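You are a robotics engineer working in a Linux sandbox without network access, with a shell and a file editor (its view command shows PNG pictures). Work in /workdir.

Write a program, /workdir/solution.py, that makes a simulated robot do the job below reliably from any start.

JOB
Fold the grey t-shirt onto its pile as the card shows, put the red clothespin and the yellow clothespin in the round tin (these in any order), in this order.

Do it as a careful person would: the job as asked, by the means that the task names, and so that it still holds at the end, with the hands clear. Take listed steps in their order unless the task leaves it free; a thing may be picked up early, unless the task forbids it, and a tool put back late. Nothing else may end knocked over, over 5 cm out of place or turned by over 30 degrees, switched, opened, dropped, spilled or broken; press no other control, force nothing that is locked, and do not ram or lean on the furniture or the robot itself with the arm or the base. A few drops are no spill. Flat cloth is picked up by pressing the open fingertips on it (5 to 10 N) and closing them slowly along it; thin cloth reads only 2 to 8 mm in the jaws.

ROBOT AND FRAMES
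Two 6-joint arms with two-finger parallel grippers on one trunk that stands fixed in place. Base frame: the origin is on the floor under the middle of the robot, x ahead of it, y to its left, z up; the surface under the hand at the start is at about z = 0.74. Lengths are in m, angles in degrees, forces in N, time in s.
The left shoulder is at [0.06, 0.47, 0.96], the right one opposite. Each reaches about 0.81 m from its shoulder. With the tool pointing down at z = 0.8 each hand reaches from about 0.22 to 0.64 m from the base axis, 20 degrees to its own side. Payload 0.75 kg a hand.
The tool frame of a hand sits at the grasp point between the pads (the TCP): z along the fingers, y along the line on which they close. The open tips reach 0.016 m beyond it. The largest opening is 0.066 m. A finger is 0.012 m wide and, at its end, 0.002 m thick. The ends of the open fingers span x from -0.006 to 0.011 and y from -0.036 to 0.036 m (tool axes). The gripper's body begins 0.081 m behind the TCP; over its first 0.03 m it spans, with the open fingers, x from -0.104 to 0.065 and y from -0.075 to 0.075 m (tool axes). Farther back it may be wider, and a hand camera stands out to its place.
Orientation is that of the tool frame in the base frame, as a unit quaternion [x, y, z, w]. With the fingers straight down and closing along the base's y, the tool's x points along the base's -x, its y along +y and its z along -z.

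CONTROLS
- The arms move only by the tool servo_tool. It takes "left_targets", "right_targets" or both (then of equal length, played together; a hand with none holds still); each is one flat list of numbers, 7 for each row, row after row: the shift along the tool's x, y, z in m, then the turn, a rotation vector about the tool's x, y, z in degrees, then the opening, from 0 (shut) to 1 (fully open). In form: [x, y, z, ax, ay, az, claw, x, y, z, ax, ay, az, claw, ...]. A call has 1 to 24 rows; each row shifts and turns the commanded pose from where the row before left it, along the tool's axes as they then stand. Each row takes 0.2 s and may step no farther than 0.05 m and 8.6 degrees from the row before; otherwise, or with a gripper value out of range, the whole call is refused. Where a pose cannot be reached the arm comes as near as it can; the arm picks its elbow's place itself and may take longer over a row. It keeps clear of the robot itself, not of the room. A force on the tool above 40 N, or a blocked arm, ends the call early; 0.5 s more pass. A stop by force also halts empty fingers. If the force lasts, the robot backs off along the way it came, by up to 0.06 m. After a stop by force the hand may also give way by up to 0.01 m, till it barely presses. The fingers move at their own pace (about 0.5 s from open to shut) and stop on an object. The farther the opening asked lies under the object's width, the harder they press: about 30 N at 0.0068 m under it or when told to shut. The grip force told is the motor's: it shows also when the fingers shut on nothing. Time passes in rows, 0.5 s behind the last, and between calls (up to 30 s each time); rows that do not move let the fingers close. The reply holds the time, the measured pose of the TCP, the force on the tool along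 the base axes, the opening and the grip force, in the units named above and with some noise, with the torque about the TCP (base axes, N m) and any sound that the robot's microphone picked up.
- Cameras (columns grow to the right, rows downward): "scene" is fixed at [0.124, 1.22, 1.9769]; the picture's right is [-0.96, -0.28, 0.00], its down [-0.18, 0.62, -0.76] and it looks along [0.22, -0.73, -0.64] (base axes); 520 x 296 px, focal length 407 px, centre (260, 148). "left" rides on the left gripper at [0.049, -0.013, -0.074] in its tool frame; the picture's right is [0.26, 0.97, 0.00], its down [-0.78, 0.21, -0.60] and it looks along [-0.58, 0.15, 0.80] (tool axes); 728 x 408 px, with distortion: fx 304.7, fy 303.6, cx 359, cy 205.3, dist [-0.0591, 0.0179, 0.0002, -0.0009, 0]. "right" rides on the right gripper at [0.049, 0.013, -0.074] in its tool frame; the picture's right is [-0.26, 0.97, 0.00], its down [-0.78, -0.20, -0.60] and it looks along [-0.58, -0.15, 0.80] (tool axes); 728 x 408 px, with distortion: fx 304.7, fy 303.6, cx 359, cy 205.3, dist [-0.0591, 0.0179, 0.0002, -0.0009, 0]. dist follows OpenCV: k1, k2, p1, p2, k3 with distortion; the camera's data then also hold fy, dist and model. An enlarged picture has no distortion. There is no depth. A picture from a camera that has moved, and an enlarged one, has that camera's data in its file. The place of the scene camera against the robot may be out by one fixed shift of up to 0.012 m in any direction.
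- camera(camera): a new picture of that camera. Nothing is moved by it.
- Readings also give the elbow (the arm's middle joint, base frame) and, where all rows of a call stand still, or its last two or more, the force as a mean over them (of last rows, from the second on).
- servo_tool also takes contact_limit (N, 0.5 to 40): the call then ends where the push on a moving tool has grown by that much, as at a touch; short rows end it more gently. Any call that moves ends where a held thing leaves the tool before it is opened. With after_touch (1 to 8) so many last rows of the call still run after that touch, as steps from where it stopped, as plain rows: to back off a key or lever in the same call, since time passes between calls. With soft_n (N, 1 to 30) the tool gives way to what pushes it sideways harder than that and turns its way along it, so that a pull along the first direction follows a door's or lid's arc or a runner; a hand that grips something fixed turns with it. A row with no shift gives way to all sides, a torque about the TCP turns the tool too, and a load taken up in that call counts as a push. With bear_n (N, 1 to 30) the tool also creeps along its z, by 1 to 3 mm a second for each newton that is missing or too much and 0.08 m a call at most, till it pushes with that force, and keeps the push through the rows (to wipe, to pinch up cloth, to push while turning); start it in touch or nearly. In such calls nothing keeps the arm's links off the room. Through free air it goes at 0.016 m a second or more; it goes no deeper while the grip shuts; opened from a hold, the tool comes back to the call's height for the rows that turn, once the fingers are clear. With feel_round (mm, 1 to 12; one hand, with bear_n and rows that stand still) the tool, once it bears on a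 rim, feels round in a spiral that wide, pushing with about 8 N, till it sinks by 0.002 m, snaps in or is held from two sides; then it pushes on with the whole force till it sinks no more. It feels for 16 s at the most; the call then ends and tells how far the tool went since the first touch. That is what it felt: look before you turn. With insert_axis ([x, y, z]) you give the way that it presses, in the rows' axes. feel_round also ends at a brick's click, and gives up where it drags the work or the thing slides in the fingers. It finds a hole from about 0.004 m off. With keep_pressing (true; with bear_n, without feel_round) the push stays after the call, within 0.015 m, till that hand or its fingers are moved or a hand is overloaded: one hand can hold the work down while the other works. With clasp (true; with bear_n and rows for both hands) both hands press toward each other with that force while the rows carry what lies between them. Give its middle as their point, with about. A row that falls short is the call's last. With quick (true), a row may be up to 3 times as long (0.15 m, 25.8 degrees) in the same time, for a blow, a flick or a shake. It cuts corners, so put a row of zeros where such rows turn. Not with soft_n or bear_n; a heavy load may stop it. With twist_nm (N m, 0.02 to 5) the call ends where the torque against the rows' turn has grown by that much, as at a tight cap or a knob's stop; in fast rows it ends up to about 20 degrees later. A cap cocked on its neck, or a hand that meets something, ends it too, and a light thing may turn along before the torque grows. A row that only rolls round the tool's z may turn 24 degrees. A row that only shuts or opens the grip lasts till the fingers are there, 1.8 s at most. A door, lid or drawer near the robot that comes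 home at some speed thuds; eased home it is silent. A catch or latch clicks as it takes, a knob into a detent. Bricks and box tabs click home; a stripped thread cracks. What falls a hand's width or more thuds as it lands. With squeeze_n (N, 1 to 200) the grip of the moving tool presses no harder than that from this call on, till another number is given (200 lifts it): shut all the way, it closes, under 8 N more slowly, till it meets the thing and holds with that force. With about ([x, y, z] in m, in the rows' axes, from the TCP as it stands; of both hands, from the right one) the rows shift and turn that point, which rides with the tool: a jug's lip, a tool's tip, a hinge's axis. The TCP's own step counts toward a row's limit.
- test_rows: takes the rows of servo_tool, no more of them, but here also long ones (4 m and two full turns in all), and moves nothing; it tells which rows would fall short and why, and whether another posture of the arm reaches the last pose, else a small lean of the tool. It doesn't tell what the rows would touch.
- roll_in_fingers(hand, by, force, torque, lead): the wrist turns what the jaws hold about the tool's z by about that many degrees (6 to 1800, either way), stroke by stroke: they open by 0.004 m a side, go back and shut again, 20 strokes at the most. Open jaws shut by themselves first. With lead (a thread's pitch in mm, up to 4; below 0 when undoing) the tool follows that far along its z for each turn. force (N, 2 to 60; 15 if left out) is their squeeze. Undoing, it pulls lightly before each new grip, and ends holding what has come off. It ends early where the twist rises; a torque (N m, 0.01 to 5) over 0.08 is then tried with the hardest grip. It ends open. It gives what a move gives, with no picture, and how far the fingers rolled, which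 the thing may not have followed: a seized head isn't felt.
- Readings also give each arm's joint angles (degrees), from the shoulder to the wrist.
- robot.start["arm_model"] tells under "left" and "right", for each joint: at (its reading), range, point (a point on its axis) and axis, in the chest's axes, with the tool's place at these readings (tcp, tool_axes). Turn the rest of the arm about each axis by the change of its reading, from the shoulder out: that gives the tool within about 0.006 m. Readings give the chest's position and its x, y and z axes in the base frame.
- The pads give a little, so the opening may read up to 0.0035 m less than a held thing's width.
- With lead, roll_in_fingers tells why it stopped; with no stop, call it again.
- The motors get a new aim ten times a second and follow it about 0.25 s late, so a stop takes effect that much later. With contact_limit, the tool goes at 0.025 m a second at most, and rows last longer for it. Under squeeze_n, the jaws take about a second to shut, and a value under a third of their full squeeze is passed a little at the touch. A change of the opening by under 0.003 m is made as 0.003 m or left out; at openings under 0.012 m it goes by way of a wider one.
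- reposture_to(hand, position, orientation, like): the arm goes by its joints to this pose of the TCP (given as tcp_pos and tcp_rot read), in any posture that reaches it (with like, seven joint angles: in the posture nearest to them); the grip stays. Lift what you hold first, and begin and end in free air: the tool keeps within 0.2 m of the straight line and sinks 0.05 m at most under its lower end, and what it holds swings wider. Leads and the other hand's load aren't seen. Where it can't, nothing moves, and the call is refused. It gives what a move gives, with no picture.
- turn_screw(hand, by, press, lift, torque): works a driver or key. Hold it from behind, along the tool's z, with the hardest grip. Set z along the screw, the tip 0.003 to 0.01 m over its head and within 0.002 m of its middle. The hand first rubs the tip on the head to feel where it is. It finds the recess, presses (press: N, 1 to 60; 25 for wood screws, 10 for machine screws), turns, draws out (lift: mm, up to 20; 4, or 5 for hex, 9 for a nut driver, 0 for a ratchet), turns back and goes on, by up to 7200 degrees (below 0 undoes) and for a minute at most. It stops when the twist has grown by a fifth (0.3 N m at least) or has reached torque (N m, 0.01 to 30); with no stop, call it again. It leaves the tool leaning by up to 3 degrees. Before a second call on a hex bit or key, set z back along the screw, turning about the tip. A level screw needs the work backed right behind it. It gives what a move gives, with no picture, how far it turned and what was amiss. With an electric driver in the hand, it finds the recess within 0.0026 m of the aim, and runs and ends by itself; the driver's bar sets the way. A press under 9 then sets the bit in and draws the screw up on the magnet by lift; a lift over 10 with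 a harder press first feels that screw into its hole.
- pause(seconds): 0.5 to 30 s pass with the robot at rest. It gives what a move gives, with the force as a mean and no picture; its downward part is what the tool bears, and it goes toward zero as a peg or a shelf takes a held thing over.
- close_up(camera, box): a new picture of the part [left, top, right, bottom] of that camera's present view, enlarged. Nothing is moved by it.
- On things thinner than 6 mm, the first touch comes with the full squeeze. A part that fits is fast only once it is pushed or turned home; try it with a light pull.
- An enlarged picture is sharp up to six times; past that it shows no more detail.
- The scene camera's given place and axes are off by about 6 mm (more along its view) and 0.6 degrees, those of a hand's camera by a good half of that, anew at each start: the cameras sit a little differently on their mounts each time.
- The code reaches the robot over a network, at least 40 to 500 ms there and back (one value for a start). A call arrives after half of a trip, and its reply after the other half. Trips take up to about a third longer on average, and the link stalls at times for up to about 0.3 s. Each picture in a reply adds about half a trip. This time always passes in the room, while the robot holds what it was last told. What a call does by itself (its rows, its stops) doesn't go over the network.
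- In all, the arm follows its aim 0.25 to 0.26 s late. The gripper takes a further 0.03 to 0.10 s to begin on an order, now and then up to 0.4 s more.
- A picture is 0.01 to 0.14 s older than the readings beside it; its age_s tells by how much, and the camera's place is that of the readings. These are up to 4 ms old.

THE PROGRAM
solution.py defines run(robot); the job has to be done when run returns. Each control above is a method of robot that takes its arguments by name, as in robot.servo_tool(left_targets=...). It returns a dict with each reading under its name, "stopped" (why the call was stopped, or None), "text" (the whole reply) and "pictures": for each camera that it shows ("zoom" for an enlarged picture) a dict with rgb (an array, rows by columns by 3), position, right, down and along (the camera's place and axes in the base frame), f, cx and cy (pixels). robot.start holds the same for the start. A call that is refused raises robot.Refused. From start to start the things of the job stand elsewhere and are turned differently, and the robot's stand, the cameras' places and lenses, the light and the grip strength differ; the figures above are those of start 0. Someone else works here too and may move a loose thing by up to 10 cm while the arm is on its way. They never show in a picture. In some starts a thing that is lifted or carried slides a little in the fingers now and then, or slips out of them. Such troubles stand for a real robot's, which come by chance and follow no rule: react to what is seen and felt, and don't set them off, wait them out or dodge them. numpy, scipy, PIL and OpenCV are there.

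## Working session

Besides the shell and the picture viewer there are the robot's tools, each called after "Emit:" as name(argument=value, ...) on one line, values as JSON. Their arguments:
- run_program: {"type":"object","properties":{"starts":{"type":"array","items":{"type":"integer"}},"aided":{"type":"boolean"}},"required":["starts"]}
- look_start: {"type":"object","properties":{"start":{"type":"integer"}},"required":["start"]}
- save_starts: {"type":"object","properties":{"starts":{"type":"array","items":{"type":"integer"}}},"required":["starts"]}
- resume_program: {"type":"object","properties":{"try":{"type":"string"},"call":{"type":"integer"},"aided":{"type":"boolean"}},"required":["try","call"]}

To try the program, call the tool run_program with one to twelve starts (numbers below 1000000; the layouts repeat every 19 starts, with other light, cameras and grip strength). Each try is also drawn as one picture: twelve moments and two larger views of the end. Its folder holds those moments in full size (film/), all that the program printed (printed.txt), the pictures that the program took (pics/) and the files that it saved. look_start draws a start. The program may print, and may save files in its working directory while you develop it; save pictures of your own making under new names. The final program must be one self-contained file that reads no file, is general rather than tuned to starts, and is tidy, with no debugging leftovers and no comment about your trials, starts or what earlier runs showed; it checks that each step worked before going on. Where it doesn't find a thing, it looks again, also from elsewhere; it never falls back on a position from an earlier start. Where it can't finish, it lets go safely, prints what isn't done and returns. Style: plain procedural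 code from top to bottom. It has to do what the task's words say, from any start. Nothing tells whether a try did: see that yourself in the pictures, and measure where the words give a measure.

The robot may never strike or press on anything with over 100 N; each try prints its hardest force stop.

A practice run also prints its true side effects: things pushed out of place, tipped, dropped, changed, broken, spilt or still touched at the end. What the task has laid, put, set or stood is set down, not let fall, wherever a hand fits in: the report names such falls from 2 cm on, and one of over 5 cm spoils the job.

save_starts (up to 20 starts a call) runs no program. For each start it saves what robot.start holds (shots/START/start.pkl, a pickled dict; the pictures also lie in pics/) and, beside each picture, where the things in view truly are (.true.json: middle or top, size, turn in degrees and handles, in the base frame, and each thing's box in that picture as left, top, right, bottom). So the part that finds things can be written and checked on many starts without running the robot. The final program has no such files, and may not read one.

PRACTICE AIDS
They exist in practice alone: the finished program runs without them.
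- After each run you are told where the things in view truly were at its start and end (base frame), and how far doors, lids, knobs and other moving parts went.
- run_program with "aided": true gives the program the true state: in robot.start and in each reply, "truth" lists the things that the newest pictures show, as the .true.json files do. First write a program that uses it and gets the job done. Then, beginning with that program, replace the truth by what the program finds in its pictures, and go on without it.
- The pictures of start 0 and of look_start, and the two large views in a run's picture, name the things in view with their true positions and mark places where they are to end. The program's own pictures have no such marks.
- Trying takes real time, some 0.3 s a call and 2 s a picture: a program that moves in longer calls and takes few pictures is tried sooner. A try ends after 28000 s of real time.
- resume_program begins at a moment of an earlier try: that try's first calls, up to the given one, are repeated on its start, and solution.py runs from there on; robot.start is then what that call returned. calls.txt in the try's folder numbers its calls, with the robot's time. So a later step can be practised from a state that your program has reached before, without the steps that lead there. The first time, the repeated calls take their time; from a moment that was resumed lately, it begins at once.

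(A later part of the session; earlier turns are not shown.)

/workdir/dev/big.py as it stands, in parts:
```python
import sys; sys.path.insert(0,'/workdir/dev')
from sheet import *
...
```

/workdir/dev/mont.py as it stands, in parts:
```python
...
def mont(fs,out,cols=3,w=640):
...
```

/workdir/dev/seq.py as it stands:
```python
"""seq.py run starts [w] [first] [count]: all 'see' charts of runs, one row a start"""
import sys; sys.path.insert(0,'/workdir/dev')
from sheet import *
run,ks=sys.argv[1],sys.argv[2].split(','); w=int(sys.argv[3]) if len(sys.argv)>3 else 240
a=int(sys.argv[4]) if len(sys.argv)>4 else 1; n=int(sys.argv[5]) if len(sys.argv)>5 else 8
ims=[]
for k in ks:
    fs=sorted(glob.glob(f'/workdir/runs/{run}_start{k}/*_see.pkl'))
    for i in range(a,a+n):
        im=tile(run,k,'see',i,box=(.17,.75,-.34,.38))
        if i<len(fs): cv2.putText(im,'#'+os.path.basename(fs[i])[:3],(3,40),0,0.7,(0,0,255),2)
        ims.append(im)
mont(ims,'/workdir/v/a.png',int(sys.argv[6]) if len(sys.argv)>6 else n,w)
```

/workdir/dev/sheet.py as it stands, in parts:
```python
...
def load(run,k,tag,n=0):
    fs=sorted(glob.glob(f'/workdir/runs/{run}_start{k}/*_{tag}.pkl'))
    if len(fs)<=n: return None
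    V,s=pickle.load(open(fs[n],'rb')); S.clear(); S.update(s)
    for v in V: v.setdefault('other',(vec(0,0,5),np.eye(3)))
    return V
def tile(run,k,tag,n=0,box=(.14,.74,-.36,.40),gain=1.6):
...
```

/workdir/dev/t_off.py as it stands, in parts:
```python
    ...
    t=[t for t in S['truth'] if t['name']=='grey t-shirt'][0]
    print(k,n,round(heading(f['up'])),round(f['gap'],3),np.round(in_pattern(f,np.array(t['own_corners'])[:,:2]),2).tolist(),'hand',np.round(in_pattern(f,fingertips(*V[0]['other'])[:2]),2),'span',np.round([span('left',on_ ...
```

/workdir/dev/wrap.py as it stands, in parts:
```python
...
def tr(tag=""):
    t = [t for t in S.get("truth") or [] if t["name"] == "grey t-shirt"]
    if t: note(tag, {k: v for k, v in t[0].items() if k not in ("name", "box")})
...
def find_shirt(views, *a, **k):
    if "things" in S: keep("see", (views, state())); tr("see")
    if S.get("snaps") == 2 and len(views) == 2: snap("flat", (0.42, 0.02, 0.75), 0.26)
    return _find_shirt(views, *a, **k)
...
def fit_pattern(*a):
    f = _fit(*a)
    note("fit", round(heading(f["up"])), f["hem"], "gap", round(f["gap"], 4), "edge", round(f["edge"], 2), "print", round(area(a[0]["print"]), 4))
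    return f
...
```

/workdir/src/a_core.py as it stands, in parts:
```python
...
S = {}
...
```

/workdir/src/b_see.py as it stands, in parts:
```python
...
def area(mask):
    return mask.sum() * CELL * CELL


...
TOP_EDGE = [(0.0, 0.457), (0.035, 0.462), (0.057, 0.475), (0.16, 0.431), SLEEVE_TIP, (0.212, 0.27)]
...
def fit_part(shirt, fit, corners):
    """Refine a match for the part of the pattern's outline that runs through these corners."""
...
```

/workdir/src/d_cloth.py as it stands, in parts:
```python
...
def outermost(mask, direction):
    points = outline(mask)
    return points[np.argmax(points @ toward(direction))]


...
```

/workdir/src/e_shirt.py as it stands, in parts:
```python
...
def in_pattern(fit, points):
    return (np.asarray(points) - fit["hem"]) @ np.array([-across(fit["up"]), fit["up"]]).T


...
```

View /workdir/v/a.png

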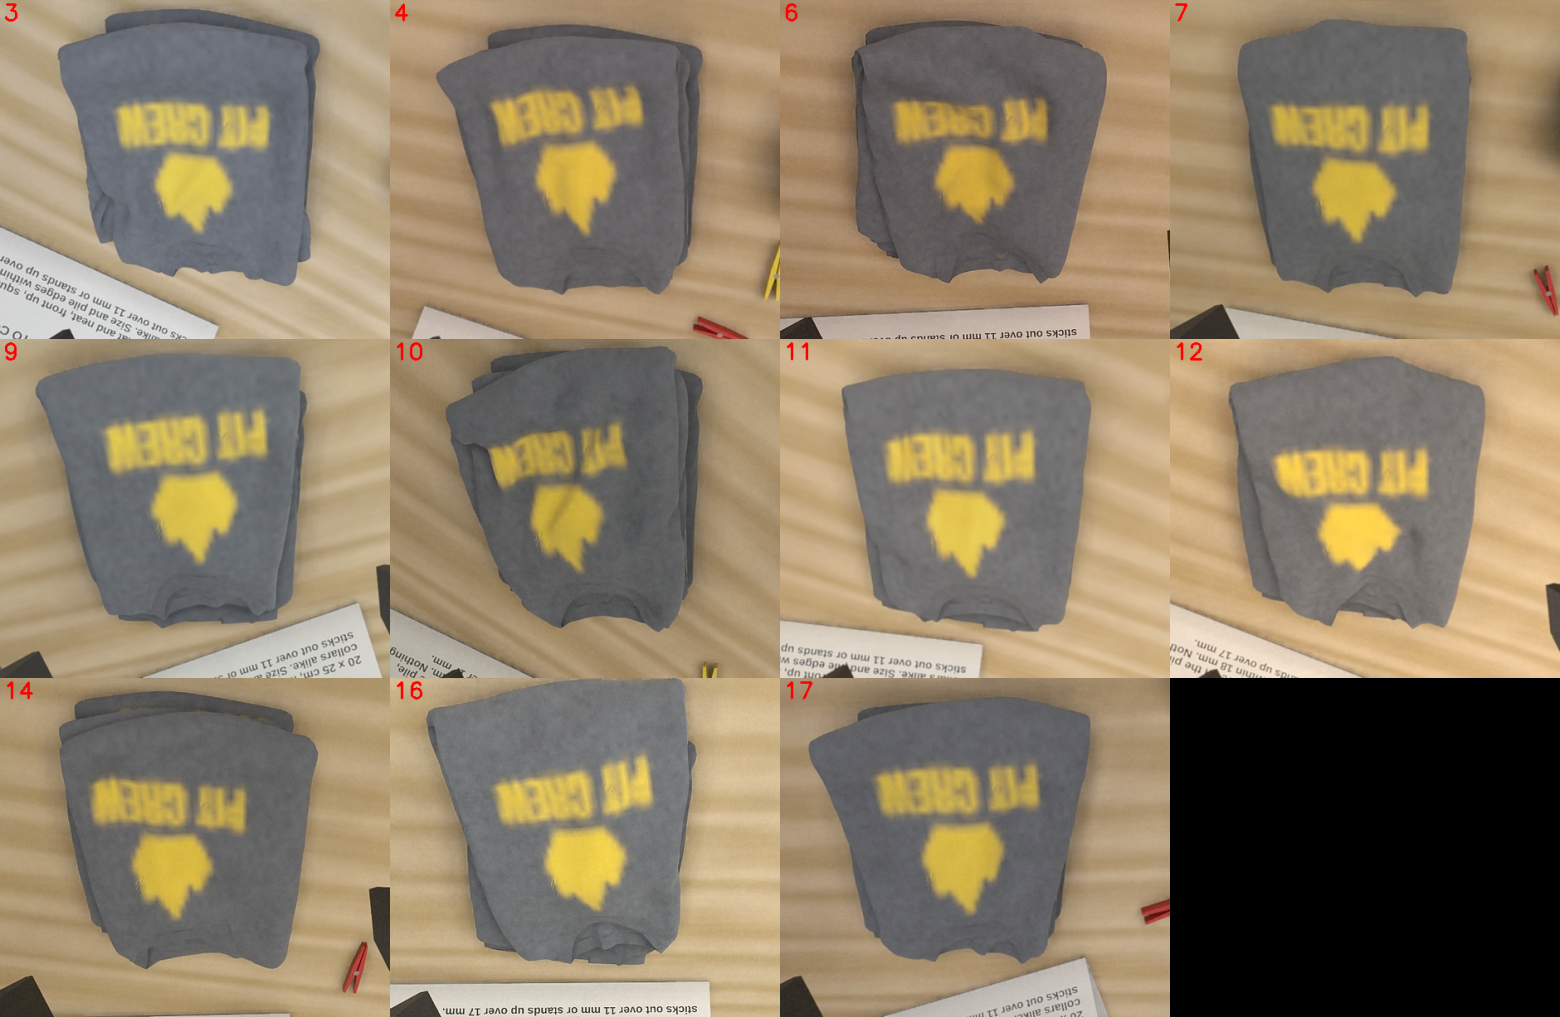

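```bash
cd /workdir; python dev/seq.py 018 0 260 1 18 6; grep -E "pinch|lay|far_corner|fit|STOP" runs/018_start0/notes.txt | sed 's/t=[0-9]* real=[0-9]* //; s/array//g; s/np.float64//g' | cut -c1-260
```

```text
#66 fit 108 [0.1991 0.3053] gap 0.046 edge 0.73 print 0.0006
#68 pinch (0.6, 6.0, 0.0) real 136 [('left', ([0.552 , 0.0895]), 9, 'lean', 15, 'op', 0.0038, 30.3, 'tips', ([0.5486, 0.0883, 0.7631]))]
#75 pinch (0.6, 6.0, 0.0) real 156 [('left', ([0.4378, 0.2117]), 140, 'lean', 1, 'op', 0.0038, 6.2, 'tips', ([0.4319, 0.2141, 0.759 ]))]
#83 pinch (0.6, 6.0, 0.0) real 172 [('right', ([0.4368, 0.0478]), 168, 'lean', 18, 'op', 0.0038, 30.1, 'tips', ([0.4369, 0.0498, 0.7723]))]
#86 lay (0.4217445685503403, (0.24, 0.31), (0.019999999999999997)) True apart 0.414 [(0.002, [0.6, -1.7, 4.0]), (0.0038, [4.4, 4.0, 0.3])]
#89 > far_corner
#89 fit 132 [ 0.4179 -0.1429] gap 0.0066 edge 0.37 print 0.0
#89 fit 60 [ 0.125  -0.2432] gap 0.0105 edge 0.37 print 0.0
#89 fit -48 [0.0701 0.1589] gap 0.0273 edge 0.37 print 0.0
#89 < far_corner ('hem', (0.008053520056367206))
#91 pinch (0.6, 6.0, 0.0) real 190 [('right', ([ 0.5219, -0.0491]), 106, 'lean', 12, 'op', 0.0064, 4.2, 'tips', ([ 0.5194, -0.0449,  0.7712]))]
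#95 lay (0.3803709852058465, (0.27, 0.385), (0.06), True) True apart 0.370 [(0.002, [2.2, -2.4, 4.3]), (0.0038, [2.3, 1.9, 4.2])]
#99 fit 70 [ 0.1493 -0.3401] gap 0.0141 edge 0.44 print 0.0
#101 pinch (0.6, 6.0, 0.0) real 128 [('left', ([0.3456, 0.2117]), 112, 'lean', 1, 'op', 0.0038, 30.4, 'tips', ([0.3415, 0.2143, 0.7633]))]
#109 pinch (0.6, 6.0, 0.0) real 200 [('right', ([ 0.3112, -0.0042]), 172, 'lean', 1, 'op', 0.0029, 30.2, 'tips', ([ 0.3086, -0.0082,  0.7575]))]
#112 lay (0.4653939674854691, (0.24, 0.31), (0.019999999999999997)) True apart 0.455 [(0.0035, [1.7, -2.9, 4.4]), (0.0029, [2.6, 1.3, 4.4])]
#115 > far_corner
#115 fit 135 [ 0.5106 -0.0986] gap 0.0211 edge 0.47 print 0.0012
#115 fit 45 [ 0.1694 -0.1546] gap 0.0024 edge 0.47 print 0.0012
#115 fit -36 [0.1259 0.1392] gap 0.0266 edge 0.47 print 0.0012
#115 < far_corner ('other sleeve', (0.004908044606717272))
#118 pinch (0.6, 6.0, 0.0) real 139 [('left', ([0.5481, 0.0934]), 95, 'lean', 11, 'op', 0.0032, 30.1, 'tips', ([0.5443, 0.0962, 0.7598])), ('right', ([ 0.3018, -0.1934]), 159, 'lean', 1, 'op', 0.0052, 3.2, 'tips', ([ 0.2974, -0.1943,  0.7639]))]
#121 lay (0.4031803666537851, (0.27, 0.385), (0.06), False) True apart 0.393 [(0.0032, [1.4, -2.1, 4.0]), (0.0035, [0.4, 1.9, 3.5])]
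#126 fit 70 [ 0.1813 -0.0881] gap 0.0243 edge 0.5 print 0.0
#128 STOP servo_tool stopped in row 9 (left hand): the held thing left the tool; the commanded pose is now the measured one t: 290.2 left_tcp_pos: [0.5443, 0.2141, 0.7585] left_tcp_rot: [-0.179, 0.984, -0.003, 0.023] left_force: [6.4, -3.3, 2.4] left_wrist_tor
#129 pinch (0.6, 6.0, 0.0) real 65 [('left', ([0.5432, 0.2189]), 109, 'lean', 2, 'op', 0.0043, 30.3, 'tips', ([0.5413, 0.2184, 0.7589]))]
#137 pinch (0.6, 6.0, 0.0) real 85 [('right', ([ 0.3473, -0.0147]), 166, 'lean', 2, 'op', 0.0035, 27.5, 'tips', ([ 0.3423, -0.0186,  0.7525]))]
#140 lay (0.46755739014423864, (0.24, 0.31), (0.019999999999999997)) True apart 0.459 [(0.0038, [2.0, -1.7, 4.0]), (0.0029, [1.4, 1.0, 4.5])]
#143 > far_corner
#143 fit 132 [ 0.4899 -0.0909] gap 0.02 edge 0.45 print 0.0009
#143 fit 48 [ 0.1661 -0.1469] gap 0.0021 edge 0.45 print 0.0009
#143 fit -39 [0.1213 0.1807] gap 0.0258 edge 0.45 print 0.0009
#143 < far_corner ('other sleeve', (0.00325221324339179))
#147 pinch (0.6, 6.0, 0.0) real 102 [('left', ([0.5335, 0.1182]), 119, 'lean', 3, 'op', 0.0032, 30.2, 'tips', ([0.5302, 0.1208, 0.7617])), ('right', ([ 0.3042, -0.2049]), 164, 'lean', 1, 'op', 0.0055, 4.3, 'tips', ([ 0.2996, -0.2044,  0.7626]))]
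#150 lay (0.4207122028516912, (0.27, 0.385), (0.06), False) True apart 0.412 [(0.0029, [2.1, -3.0, 4.3]), (0.0052, [1.1, 1.1, 4.4])]
#155 fit 70 [ 0.1853 -0.0841] gap 0.0255 edge 0.51 print 0.0
#157 pinch (0.6, 6.0, 0.0) real 111 [('left', ([0.5723, 0.2081]), 100, 'lean', 1, 'op', 0.0043, 29.5, 'tips', ([0.5699, 0.2092, 0.7633]))]
#165 pinch (0.6, 6.0, 0.0) real 103 [('right', ([ 0.3428, -0.0185]), 167, 'lean', 1, 'op', 0.0029, 29.5, 'tips', ([ 0.3386, -0.0181,  0.7605]))]
#168 lay (0.4736093482133279, (0.24, 0.31), (0.019999999999999997)) True apart 0.465 [(0.0041, [2.7, -1.5, 5.5]), (0.0029, [1.7, 1.1, 3.8])]
#171 > far_corner
#171 fit 135 [ 0.5066 -0.0866] gap 0.0202 edge 0.47 print 0.001
#171 fit 48 [ 0.1701 -0.1509] gap 0.0018 edge 0.47 print 0.001
#171 fit -39 [0.1253 0.1767] gap 0.0248 edge 0.47 print 0.001
#171 < far_corner ('other sleeve', (0.0031881605381349))
#174 pinch (0.6, 6.0, 0.0) real 70 [('left', ([0.5399, 0.114 ]), 107, 'lean', 6, 'op', 0.0032, 30.1, 'tips', ([0.5383, 0.1143, 0.7644])), ('right', ([ 0.3057, -0.2034]), 159, 'lean', 1, 'op', 0.0055, 3.3, 'tips', ([ 0.3   , -0.2032,  0.762 ]))]
#177 lay (0.41900199186459774, (0.27, 0.385), (0.06), False) True apart 0.408 [(0.0029, [2.3, -2.2, 3.7]), (0.0038, [1.4, 2.7, 3.8])]
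#182 fit 70 [ 0.1773 -0.0881] gap 0.0235 edge 0.46 print 0.0
#184 pinch (0.6, 6.0, 0.0) real 67 [('left', ([0.5303, 0.2204]), 99, 'lean', 1, 'op', 0.0061, 5.8, 'tips', ([0.5265, 0.2247, 0.7581]))]
#192 pinch (0.6, 6.0, 0.0) real 78 [('right', ([0.3128, 0.0262]), 156, 'lean', 1, 'op', 0.0035, 30.5, 'tips', ([0.3094, 0.0243, 0.7598]))]
#195 lay (0.4463239941157486, (0.24, 0.31), (0.019999999999999997)) True apart 0.439 [(0.0055, [2.1, -2.0, 6.0]), (0.0032, [2.0, 1.1, 3.9])]
#198 > far_corner
#198 fit 129 [ 0.4647 -0.0787] gap 0.0128 edge 0.43 print 0.0
#198 fit 54 [ 0.1648 -0.1541] gap 0.0055 edge 0.43 print 0.0
#198 fit -39 [0.1013 0.2047] gap 0.0212 edge 0.43 print 0.0
#198 < far_corner ('other sleeve', (0.006788604400109132))
#201 STOP servo_tool stopped in row 8 (right hand): the held thing left the tool; the commanded pose is now the measured one t: 501.6 left_tcp_pos: [0.5048, 0.1524, 0.7577] left_tcp_rot: [-0.459, 0.888, -0.012, 0.029] left_force: [-2.2, 2.7, 3.1] left_wrist_to
#202 pinch (0.6, 6.0, 0.0) real 72 [('left', ([0.5028, 0.1494]), 143, 'lean', 2, 'op', 0.0043, 3.5, 'tips', ([0.5001, 0.1513, 0.7578])), ('right', ([ 0.3031, -0.1863]), 143, 'lean', 1, 'op', 0.0064, 10.9, 'tips', ([ 0.2998, -0.1896,  0.7629]))]
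#205 lay (0.4174165728258578, (0.27, 0.385), (0.06), False) True apart 0.409 [(0.0029, [2.5, -2.6, 4.2]), (0.0049, [1.0, 1.6, 4.3])]
#209 fit 78 [ 0.1882 -0.109 ] gap 0.021 edge 0.43 print 0.0
#211 pinch (0.6, 6.0, 0.0) real 71 [('left', ([0.5067, 0.2335]), 119, 'lean', 1, 'op', 0.0035, 30.2, 'tips', ([0.5011, 0.2354, 0.7582]))]
    if not pinch({"right": just_inside(shirt["mask"], tail)}):
  File "solution.py", line 980, in pinch
    try_pinch(grips, min(width + more, 1.0), force, floor)
  File "solution.py", line 1663, in try_pinch
  File "solution.py", line 972, in try_pinch
```

View /workdir/v/a.png

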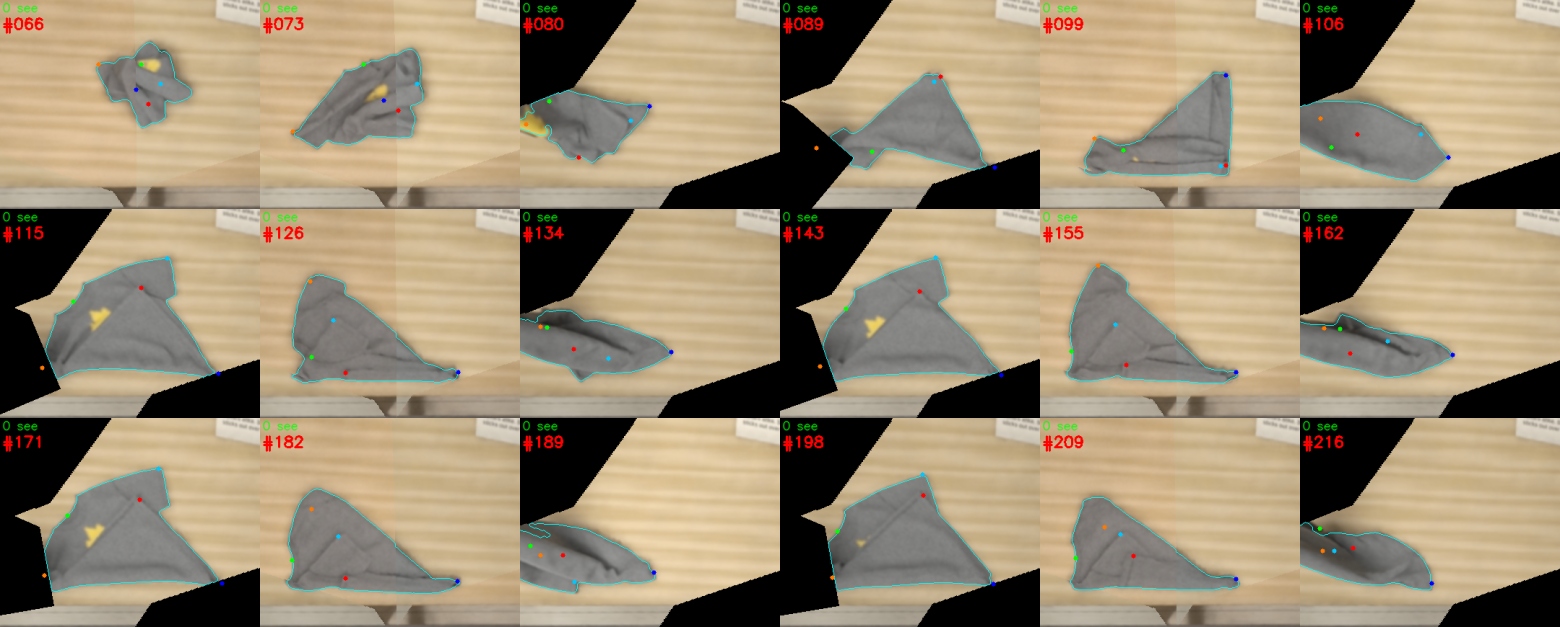

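```bash
cd /workdir; python dev/seq.py 018 6,14,12 260 1 12 6; for k in 6 14 12; do echo == $k; awk '/> fold_far_side/{exit} /pinch|lay|< far_corner|STOP/{print}' runs/018_start$k/notes.txt | sed 's/t=[0-9]* real=[0-9]* //; s/array//g; s/np.float64//g; s/, .tips., ([^)]*)//g' | cut -c1-200; done
```

```text
== 6
#68 pinch (0.6, 6.0, 0.0) real 170 [('right', ([ 0.4504, -0.0799]), 176, 'lean', 2, 'op', 0.0031, 24.8)]
#76 pinch (0.6, 6.0, 0.0) real 145 [('left', ([0.4312, 0.0462]), -42, 'lean', 1, 'op', 0.0059, 2.8)]
#84 pinch (0.6, 6.0, 0.0) real 217 [('right', ([0.4153, 0.02  ]), 167, 'lean', 5, 'op', 0.0051, 2.5)]
#87 lay (0.44042725387302756, (0.24, 0.31), (0.019999999999999997)) True apart 0.429 [(0.0031, [2.4, -1.6, 4.1]), (0.0035, [2.7, 2.5, 2.1])]
#90 < far_corner ('hem', (0.007873942300253711))
#92 pinch (0.6, 6.0, 0.0) real 203 [('right', ([ 0.5324, -0.0597]), 109, 'lean', 12, 'op', 0.0035, 25.3)]
#94 STOP servo_tool None t: 203.2 left_tcp_pos: [0.7001, 0.3044, 1.1261] left_tcp_rot: [0.919, 0.101, 0.34, 0.171] left_force: [-6.9, 1.2, -0.7] left_wrist_torque: [-0.19, -0.26, -0.02] t the tool's z
#95 lay (0.4038240679293728, (0.27, 0.385), (0.06), True) False apart 0.374 [(0.0027, [-6.9, 1.2, -0.7]), (0.0031, [-17.2, -11.6, -5.3])]
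#103 pinch (0.6, 6.0, 0.0) real 172 [('left', ([0.5864, 0.0539]), 67, 'lean', 27, 'op', 0.0035, 24.9)]
#116 pinch (0.6, 6.0, 0.0) real 182 [('right', ([0.3351, 0.1118]), 172, 'lean', 18, 'op', 0.0047, 2.3)]
#119 lay (0.3146694988478588, (0.24, 0.31), (0.019999999999999997)) True apart 0.316 [(0.0031, [2.7, -2.4, 6.1]), (0.0027, [0.9, 1.4, 4.3])]
#122 < far_corner (None, (0.017309772431959917))
#125 pinch (0.6, 6.0, 0.0) real 133 [('left', ([0.5441, 0.0981]), 95, 'lean', 9, 'op', 0.0031, 24.6)]
#133 pinch (0.6, 6.0, 0.0) real 136 [('right', ([0.3266, 0.0693]), 151, 'lean', 7, 'op', 0.0027, 24.9)]
#136 lay (0.4094070131494087, (0.24, 0.31), (0.019999999999999997)) True apart 0.411 [(0.0027, [2.6, -1.4, 5.1]), (0.0027, [0.2, 0.0, 4.3])]
#139 < far_corner ('other sleeve', (0.006971546936765816))
#142 STOP servo_tool stopped in row 8 (right hand): the held thing left the tool; the commanded pose is now the measured one t: 348.9 left_tcp_pos: [0.5745, 0.1176, 0.7596] left_tcp_rot: [-0.113, 0.98
#143 pinch (0.6, 6.0, 0.0) real 148 [('left', ([0.5684, 0.1061]), 97, 'lean', 18, 'op', 0.0039, 4.4), ('right', ([ 0.319 , -0.1882]), 144, 'lean', 3, 'op', 0.0051, 25.2)]
#146 lay (0.4100326182116715, (0.27, 0.385), (0.06), False) True apart 0.410 [(0.0039, [1.3, -1.0, 4.9]), (0.0047, [1.3, 0.8, 5.0])]
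#154 STOP servo_tool stopped in row 9 (right hand): the held thing left the tool; the commanded pose is now the measured one t: 384.4 left_tcp_pos: [0.4652, 0.2383, 0.7604] left_tcp_rot: [0.666, 0.745
#155 pinch (0.6, 6.0, 0.0) real 52 [('left', ([0.4658, 0.2387]), -1, 'lean', 1, 'op', 0.0031, 25.1), ('right', ([ 0.4296, -0.1662]), 176, 'lean', 1, 'op', 0.0035, 24.9)]
#158 lay (0.42849231235043056, (0.27, 0.385), (0.06), False) True apart 0.425 [(0.0031, [2.7, -1.1, 5.0]), (0.0035, [0.0, 2.0, 4.3])]
#167 pinch (0.6, 6.0, 0.0) real 74 [('left', ([0.4983, 0.2549]), -6, 'lean', 1, 'op', 0.0031, 24.6), ('right', ([ 0.4689, -0.1493]), 179, 'lean', 1, 'op', 0.0035, 24.5)]
#170 lay (0.42849231235043056, (0.27, 0.385), (0.06), False) True apart 0.425 [(0.0031, [1.9, -1.7, 4.8]), (0.0031, [1.1, 2.0, 4.9])]
== 14
#69 pinch (0.6, 6.0, 0.0) real 80 [('right', ([ 0.4674, -0.1138]), 173, 'lean', 2, 'op', 0.0034, 23.5)]
#77 pinch (0.6, 6.0, 0.0) real 133 [('left', ([0.4346, 0.041 ]), -36, 'lean', 1, 'op', 0.0028, 22.2)]
#85 pinch (0.6, 6.0, 0.0) real 138 [('right', ([0.3764, 0.0503]), 158, 'lean', 8, 'op', 0.004, 23.4)]
#88 lay (0.41633771938117875, (0.24, 0.31), (0.019999999999999997)) True apart 0.414 [(0.0022, [4.3, -2.9, 0.6]), (0.0034, [4.8, 5.6, -1.3])]
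#91 < far_corner ('hem', (0.006988726318766297))
#93 pinch (0.6, 6.0, 0.0) real 181 [('right', ([ 0.536 , -0.0337]), 99, 'lean', 20, 'op', 0.0047, 6.6)]
#97 lay (0.37452359345921526, (0.27, 0.385), (0.06), True) True apart 0.368 [(0.0022, [3.0, -2.9, 1.8]), (0.0043, [1.5, 2.8, 3.8])]
#104 pinch (0.6, 6.0, 0.0) real 128 [('left', ([0.6086, 0.1829]), 93, 'lean', 11, 'op', 0.0043, 23.1)]
#112 pinch (0.6, 6.0, 0.0) real 110 [('right', ([0.3664, 0.0436]), 169, 'lean', 4, 'op', 0.0034, 23.0)]
#115 lay (0.42360118245414624, (0.24, 0.31), (0.019999999999999997)) True apart 0.422 [(0.004, [4.3, -2.0, 2.1]), (0.0031, [4.7, 4.0, 0.1])]
#118 < far_corner ('other sleeve', (0.010861310814317899))
#121 pinch (0.6, 6.0, 0.0) real 151 [('left', ([0.5681, 0.1146]), 87, 'lean', 12, 'op', 0.0019, 23.2), ('right', ([ 0.3084, -0.1846]), 152, 'lean', 1, 'op', 0.0047, 4.0)]
#124 lay (0.4204443530369874, (0.27, 0.385), (0.06), False) True apart 0.414 [(0.0019, [2.1, -1.5, 4.7]), (0.0047, [2.3, 1.6, 3.8])]
#132 pinch (0.6, 6.0, 0.0) real 76 [('left', ([0.46  , 0.2615]), 18, 'lean', 2, 'op', 0.0037, 23.0), ('right', ([ 0.487 , -0.1118]), -180, 'lean', 1, 'op', 0.0022, 22.7)]
#135 lay (0.4135201933948808, (0.27, 0.385), (0.06), False) True apart 0.409 [(0.0034, [2.4, -0.9, 3.3]), (0.0022, [1.4, 1.9, 4.9])]
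#144 STOP servo_tool stopped in row 8 (left hand): the held thing left the tool; the commanded pose is now the measured one t: 327.9 left_tcp_pos: [0.4819, 0.2618, 0.7578] left_tcp_rot: [0.727, 0.686,
#145 pinch (0.6, 6.0, 0.0) real 125 [('left', ([0.4791, 0.2691]), 3, 'lean', 1, 'op', 0.0037, 22.9), ('right', ([ 0.5449, -0.0788]), -173, 'lean', 26, 'op', 0.0031, 2.1)]
#148 lay (0.39209310260494773, (0.27, 0.385), (0.06), False) True apart 0.386 [(0.0037, [0.9, -1.3, 4.3]), (0.0025, [1.4, 1.8, 4.6])]
#158 pinch (0.6, 6.0, 0.0) real 124 [('left', ([0.4822, 0.2856]), 10, 'lean', 1, 'op', 0.0037, 22.9), ('right', ([ 0.5371, -0.1055]), -173, 'lean', 9, 'op', 0.0034, 22.7)]
#161 lay (0.42849231235043056, (0.27, 0.385), (0.06), False) True apart 0.420 [(0.0034, [1.7, -0.4, 4.6]), (0.0031, [1.4, 2.0, 3.7])]
== 12
#68 pinch (0.6, 6.0, 0.0) real 90 [('right', ([ 0.5473, -0.0122]), 157, 'lean', 26, 'op', 0.0032, 33.1)]
#76 pinch (0.6, 6.0, 0.0) real 65 [('left', ([0.4438, 0.0703]), -31, 'lean', 1, 'op', 0.0034, 32.7)]
#84 pinch (0.6, 6.0, 0.0) real 133 [('right', ([0.3401, 0.0051]), 164, 'lean', 1, 'op', 0.0021, 33.2)]
#87 lay (0.45515395729286195, (0.24, 0.31), (0.019999999999999997)) True apart 0.448 [(0.003, [1.2, -0.2, 4.8]), (0.0019, [1.5, 2.5, 3.8])]
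#90 < far_corner ('other sleeve', (0.00908672348623626))
#93 pinch (0.6, 6.0, 0.0) real 100 [('left', ([0.5206, 0.1352]), -34, 'lean', 1, 'op', 0.0032, 33.2), ('right', ([ 0.3121, -0.2116]), 147, 'lean', 1, 'op', 0.0024, 32.7)]
#96 lay (0.42977841996991534, (0.27, 0.385), (0.06), False) True apart 0.422 [(0.003, [1.9, -0.9, 3.9]), (0.0022, [1.0, 1.5, 4.0])]
#104 STOP servo_tool stopped in row 9 (right hand): the held thing left the tool; the commanded pose is now the measured one t: 207.2 left_tcp_pos: [0.4734, 0.2901, 0.7585] left_tcp_rot: [0.597, 0.802
#105 pinch (0.6, 6.0, 0.0) real 85 [('left', ([0.4713, 0.2922]), 12, 'lean', 1, 'op', 0.0034, 31.7), ('right', ([ 0.5345, -0.108 ]), -170, 'lean', 10, 'op', 0.003, 33.7)]
#108 lay (0.42849231235043056, (0.27, 0.385), (0.06), False) True apart 0.426 [(0.0032, [3.1, -2.0, 5.1]), (0.0029, [0.9, 2.0, 3.6])]
#117 pinch (0.6, 6.0, 0.0) real 125 [('left', ([0.4974, 0.2465]), -7, 'lean', 1, 'op', 0.0032, 32.7), ('right', ([ 0.4591, -0.1547]), 178, 'lean', 1, 'op', 0.0029, 33.3)]
#120 lay (0.42849231235043056, (0.27, 0.385), (0.06), False) True apart 0.424 [(0.003, [1.5, -0.9, 4.1]), (0.0024, [2.0, 1.9, 5.0])]
```

View /workdir/v/a.png

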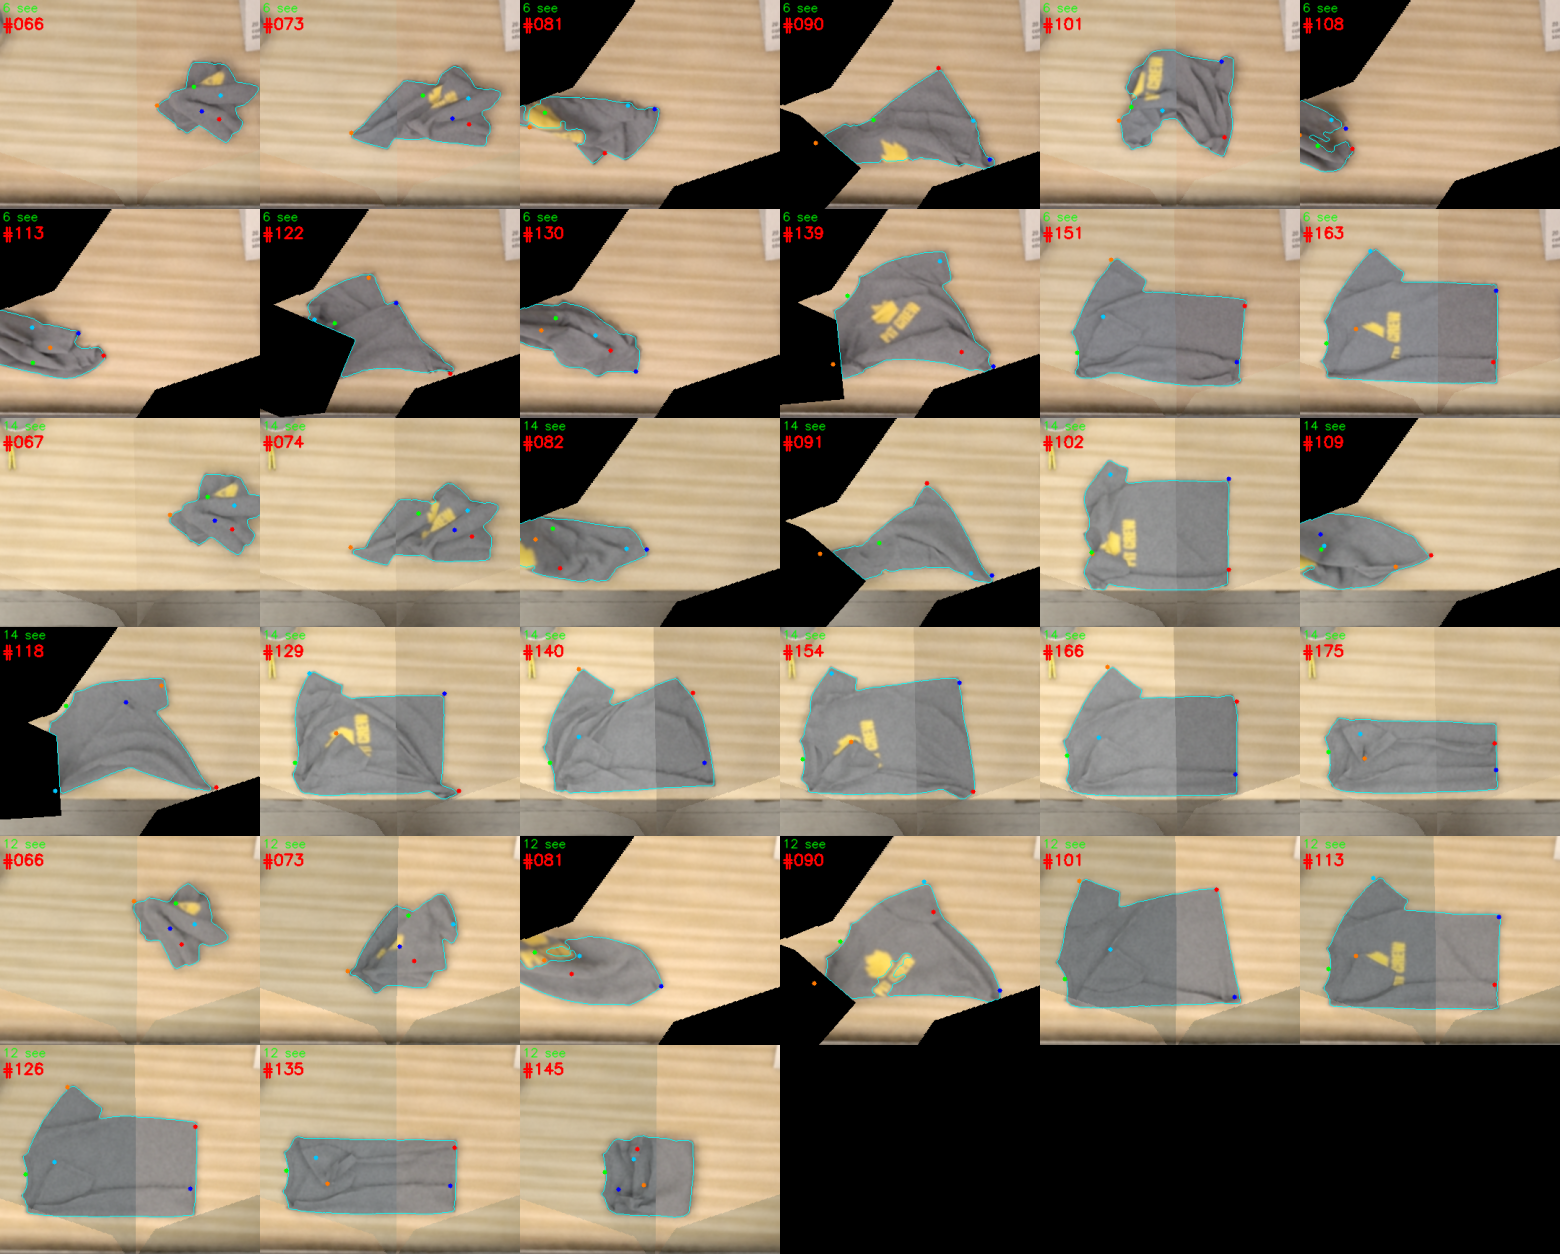

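```bash
cd /workdir; cat > /tmp/os.py <<'EOF'
import sys,glob,os,re; sys.path.insert(0,'/workdir/dev')
from big import *
ims=[]
for d in sorted(glob.glob('/workdir/runs/01[3-8]_start*')):
    run,k=re.search(r'(\d+)_start(\d+)',d).groups()
    if not os.path.exists(d+'/notes.txt'): continue
    t=open(d+'/notes.txt').read(); fs=sorted(glob.glob(d+'/*_see.pkl')); nums=[int(os.path.basename(f)[:3]) for f in fs]
    for m in re.finditer(r"#(\d+) .*< far_corner \('other sleeve'",t):
        n=nums.index(int(m[1])) if int(m[1]) in nums else None
        if n is None or n+1>=len(nums): continue
        V=load(run,k,'see',n); sh=find_shirt(V); tr=[x for x in S['truth'] if x['name']=='grey t-shirt'][0]
        fit=fit_pattern(sh,range(36,61,3),outermost(sh['mask'],0)[0]-.15); fit=fit_part(sh,fit,TOP_EDGE)
        C=np.array(tr['own_corners']); i=np.argmax(C[:2,1]); hem=in_pattern(fit,C[i,:2])
        p=re.search(r"pinch .*?'left', array\(\[(.*?)\]\).*?'op', ([\d.]+)",t[m.end():])
        if not p: continue
        g=in_pattern(fit,[float(x) for x in p[1].split(',')])
        print(run,k,m[1],'hem',hem,'z',C[i,2],'print',round(area(sh['print']),4),'pinch',g,p[2])
        a=tile(run,k,'see',n,box=(.22,.70,-.3,.34)); cv2.putText(a,f'{run} #{m[1]}',(3,40),0,.6,(0,0,255),2)
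        ims+=[a,tile(run,k,'see',n+1,box=(.22,.70,-.3,.34))]
mont(ims,'/workdir/v/a.png',8,195)
EOF
python /tmp/os.py
```

```text
014 1 129 hem [0.149 0.268] z 0.758 print 0.0 pinch [0.185 0.395] 0.0029
014 11 119 hem [0.125 0.344] z 0.757 print 0.0 pinch [0.185 0.395] 0.0267
014 11 156 hem [0.169 0.255] z 0.775 print 0.0 pinch [0.185 0.395] 0.0267
014 11 176 hem [0.253 0.381] z 0.751 print 0.0 pinch [0.185 0.395] 0.0031
014 12 100 hem [0.252 0.395] z 0.742 print 0.0025 pinch [0.185 0.395] 0.0034
014 12 130 hem [0.176 0.397] z 0.742 print 0.0034 pinch [0.185 0.395] 0.0042
014 12 158 hem [0.145 0.316] z 0.743 print 0.0046 pinch [0.185 0.395] 0.0034
014 17 158 hem [0.126 0.297] z 0.755 print 0.0 pinch [0.185 0.395] 0.0036
014 17 187 hem [0.151 0.254] z 0.756 print 0.0 pinch [0.185 0.395] 0.003
014 2 143 hem [0.143 0.321] z 0.751 print 0.0 pinch [0.185 0.395] 0.0043
014 3 129 hem [0.152 0.355] z 0.754 print 0.0 pinch [0.185 0.395] 0.0035
014 4 129 hem [0.136 0.147] z 0.762 print 0.0017 pinch [0.185 0.395] 0.0031
014 4 194 hem [0.151 0.344] z 0.755 print 0.0 pinch [0.185 0.395] 0.0265
014 9 131 hem [0.149 0.348] z 0.75 print 0.0006 pinch [0.185 0.395] 0.0263
014 9 214 hem [0.163 0.344] z 0.756 print 0.0 pinch [0.185 0.395] 0.0025
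016 0 114 hem [0.131 0.352] z 0.758 print 0.0 pinch [0.171 0.402] 0.0029
016 10 132 hem [0.158 0.342] z 0.756 print 0.0 pinch [0.171 0.402] 0.0056
016 11 95 hem [0.246 0.355] z 0.742 print 0.0025 pinch [0.185 0.395] 0.0043
016 11 123 hem [0.218 0.377] z 0.741 print 0.0002 pinch [0.185 0.395] 0.0027
016 12 93 hem [0.236 0.401] z 0.742 print 0.003 pinch [0.185 0.395] 0.0045
016 17 140 hem [0.134 0.324] z 0.757 print 0.0 pinch [0.171 0.402] 0.003
016 4 132 hem [0.161 0.327] z 0.742 print 0.0048 pinch [0.104 0.436] 0.0037
016 5 105 hem [0.225 0.294] z 0.742 print 0.004 pinch [0.185 0.395] 0.0029
018 0 115 hem [0.156 0.354] z 0.758 print 0.0012 pinch [0.095 0.442] 0.0032
018 0 143 hem [0.167 0.336] z 0.754 print 0.0009 pinch [0.095 0.442] 0.0032
018 0 171 hem [0.166 0.341] z 0.757 print 0.001 pinch [0.095 0.442] 0.0032
018 0 198 hem [0.221 0.328] z 0.754 print 0.0 pinch [0.095 0.442] 0.0043
018 12 90 hem [0.209 0.3  ] z 0.742 print 0.0038 pinch [0.095 0.442] 0.0032
018 14 118 hem [0.146 0.369] z 0.755 print 0.0 pinch [0.095 0.442] 0.0019
018 6 139 hem [0.096 0.126] z 0.745 print 0.004 pinch [0.095 0.442] 0.0039
```

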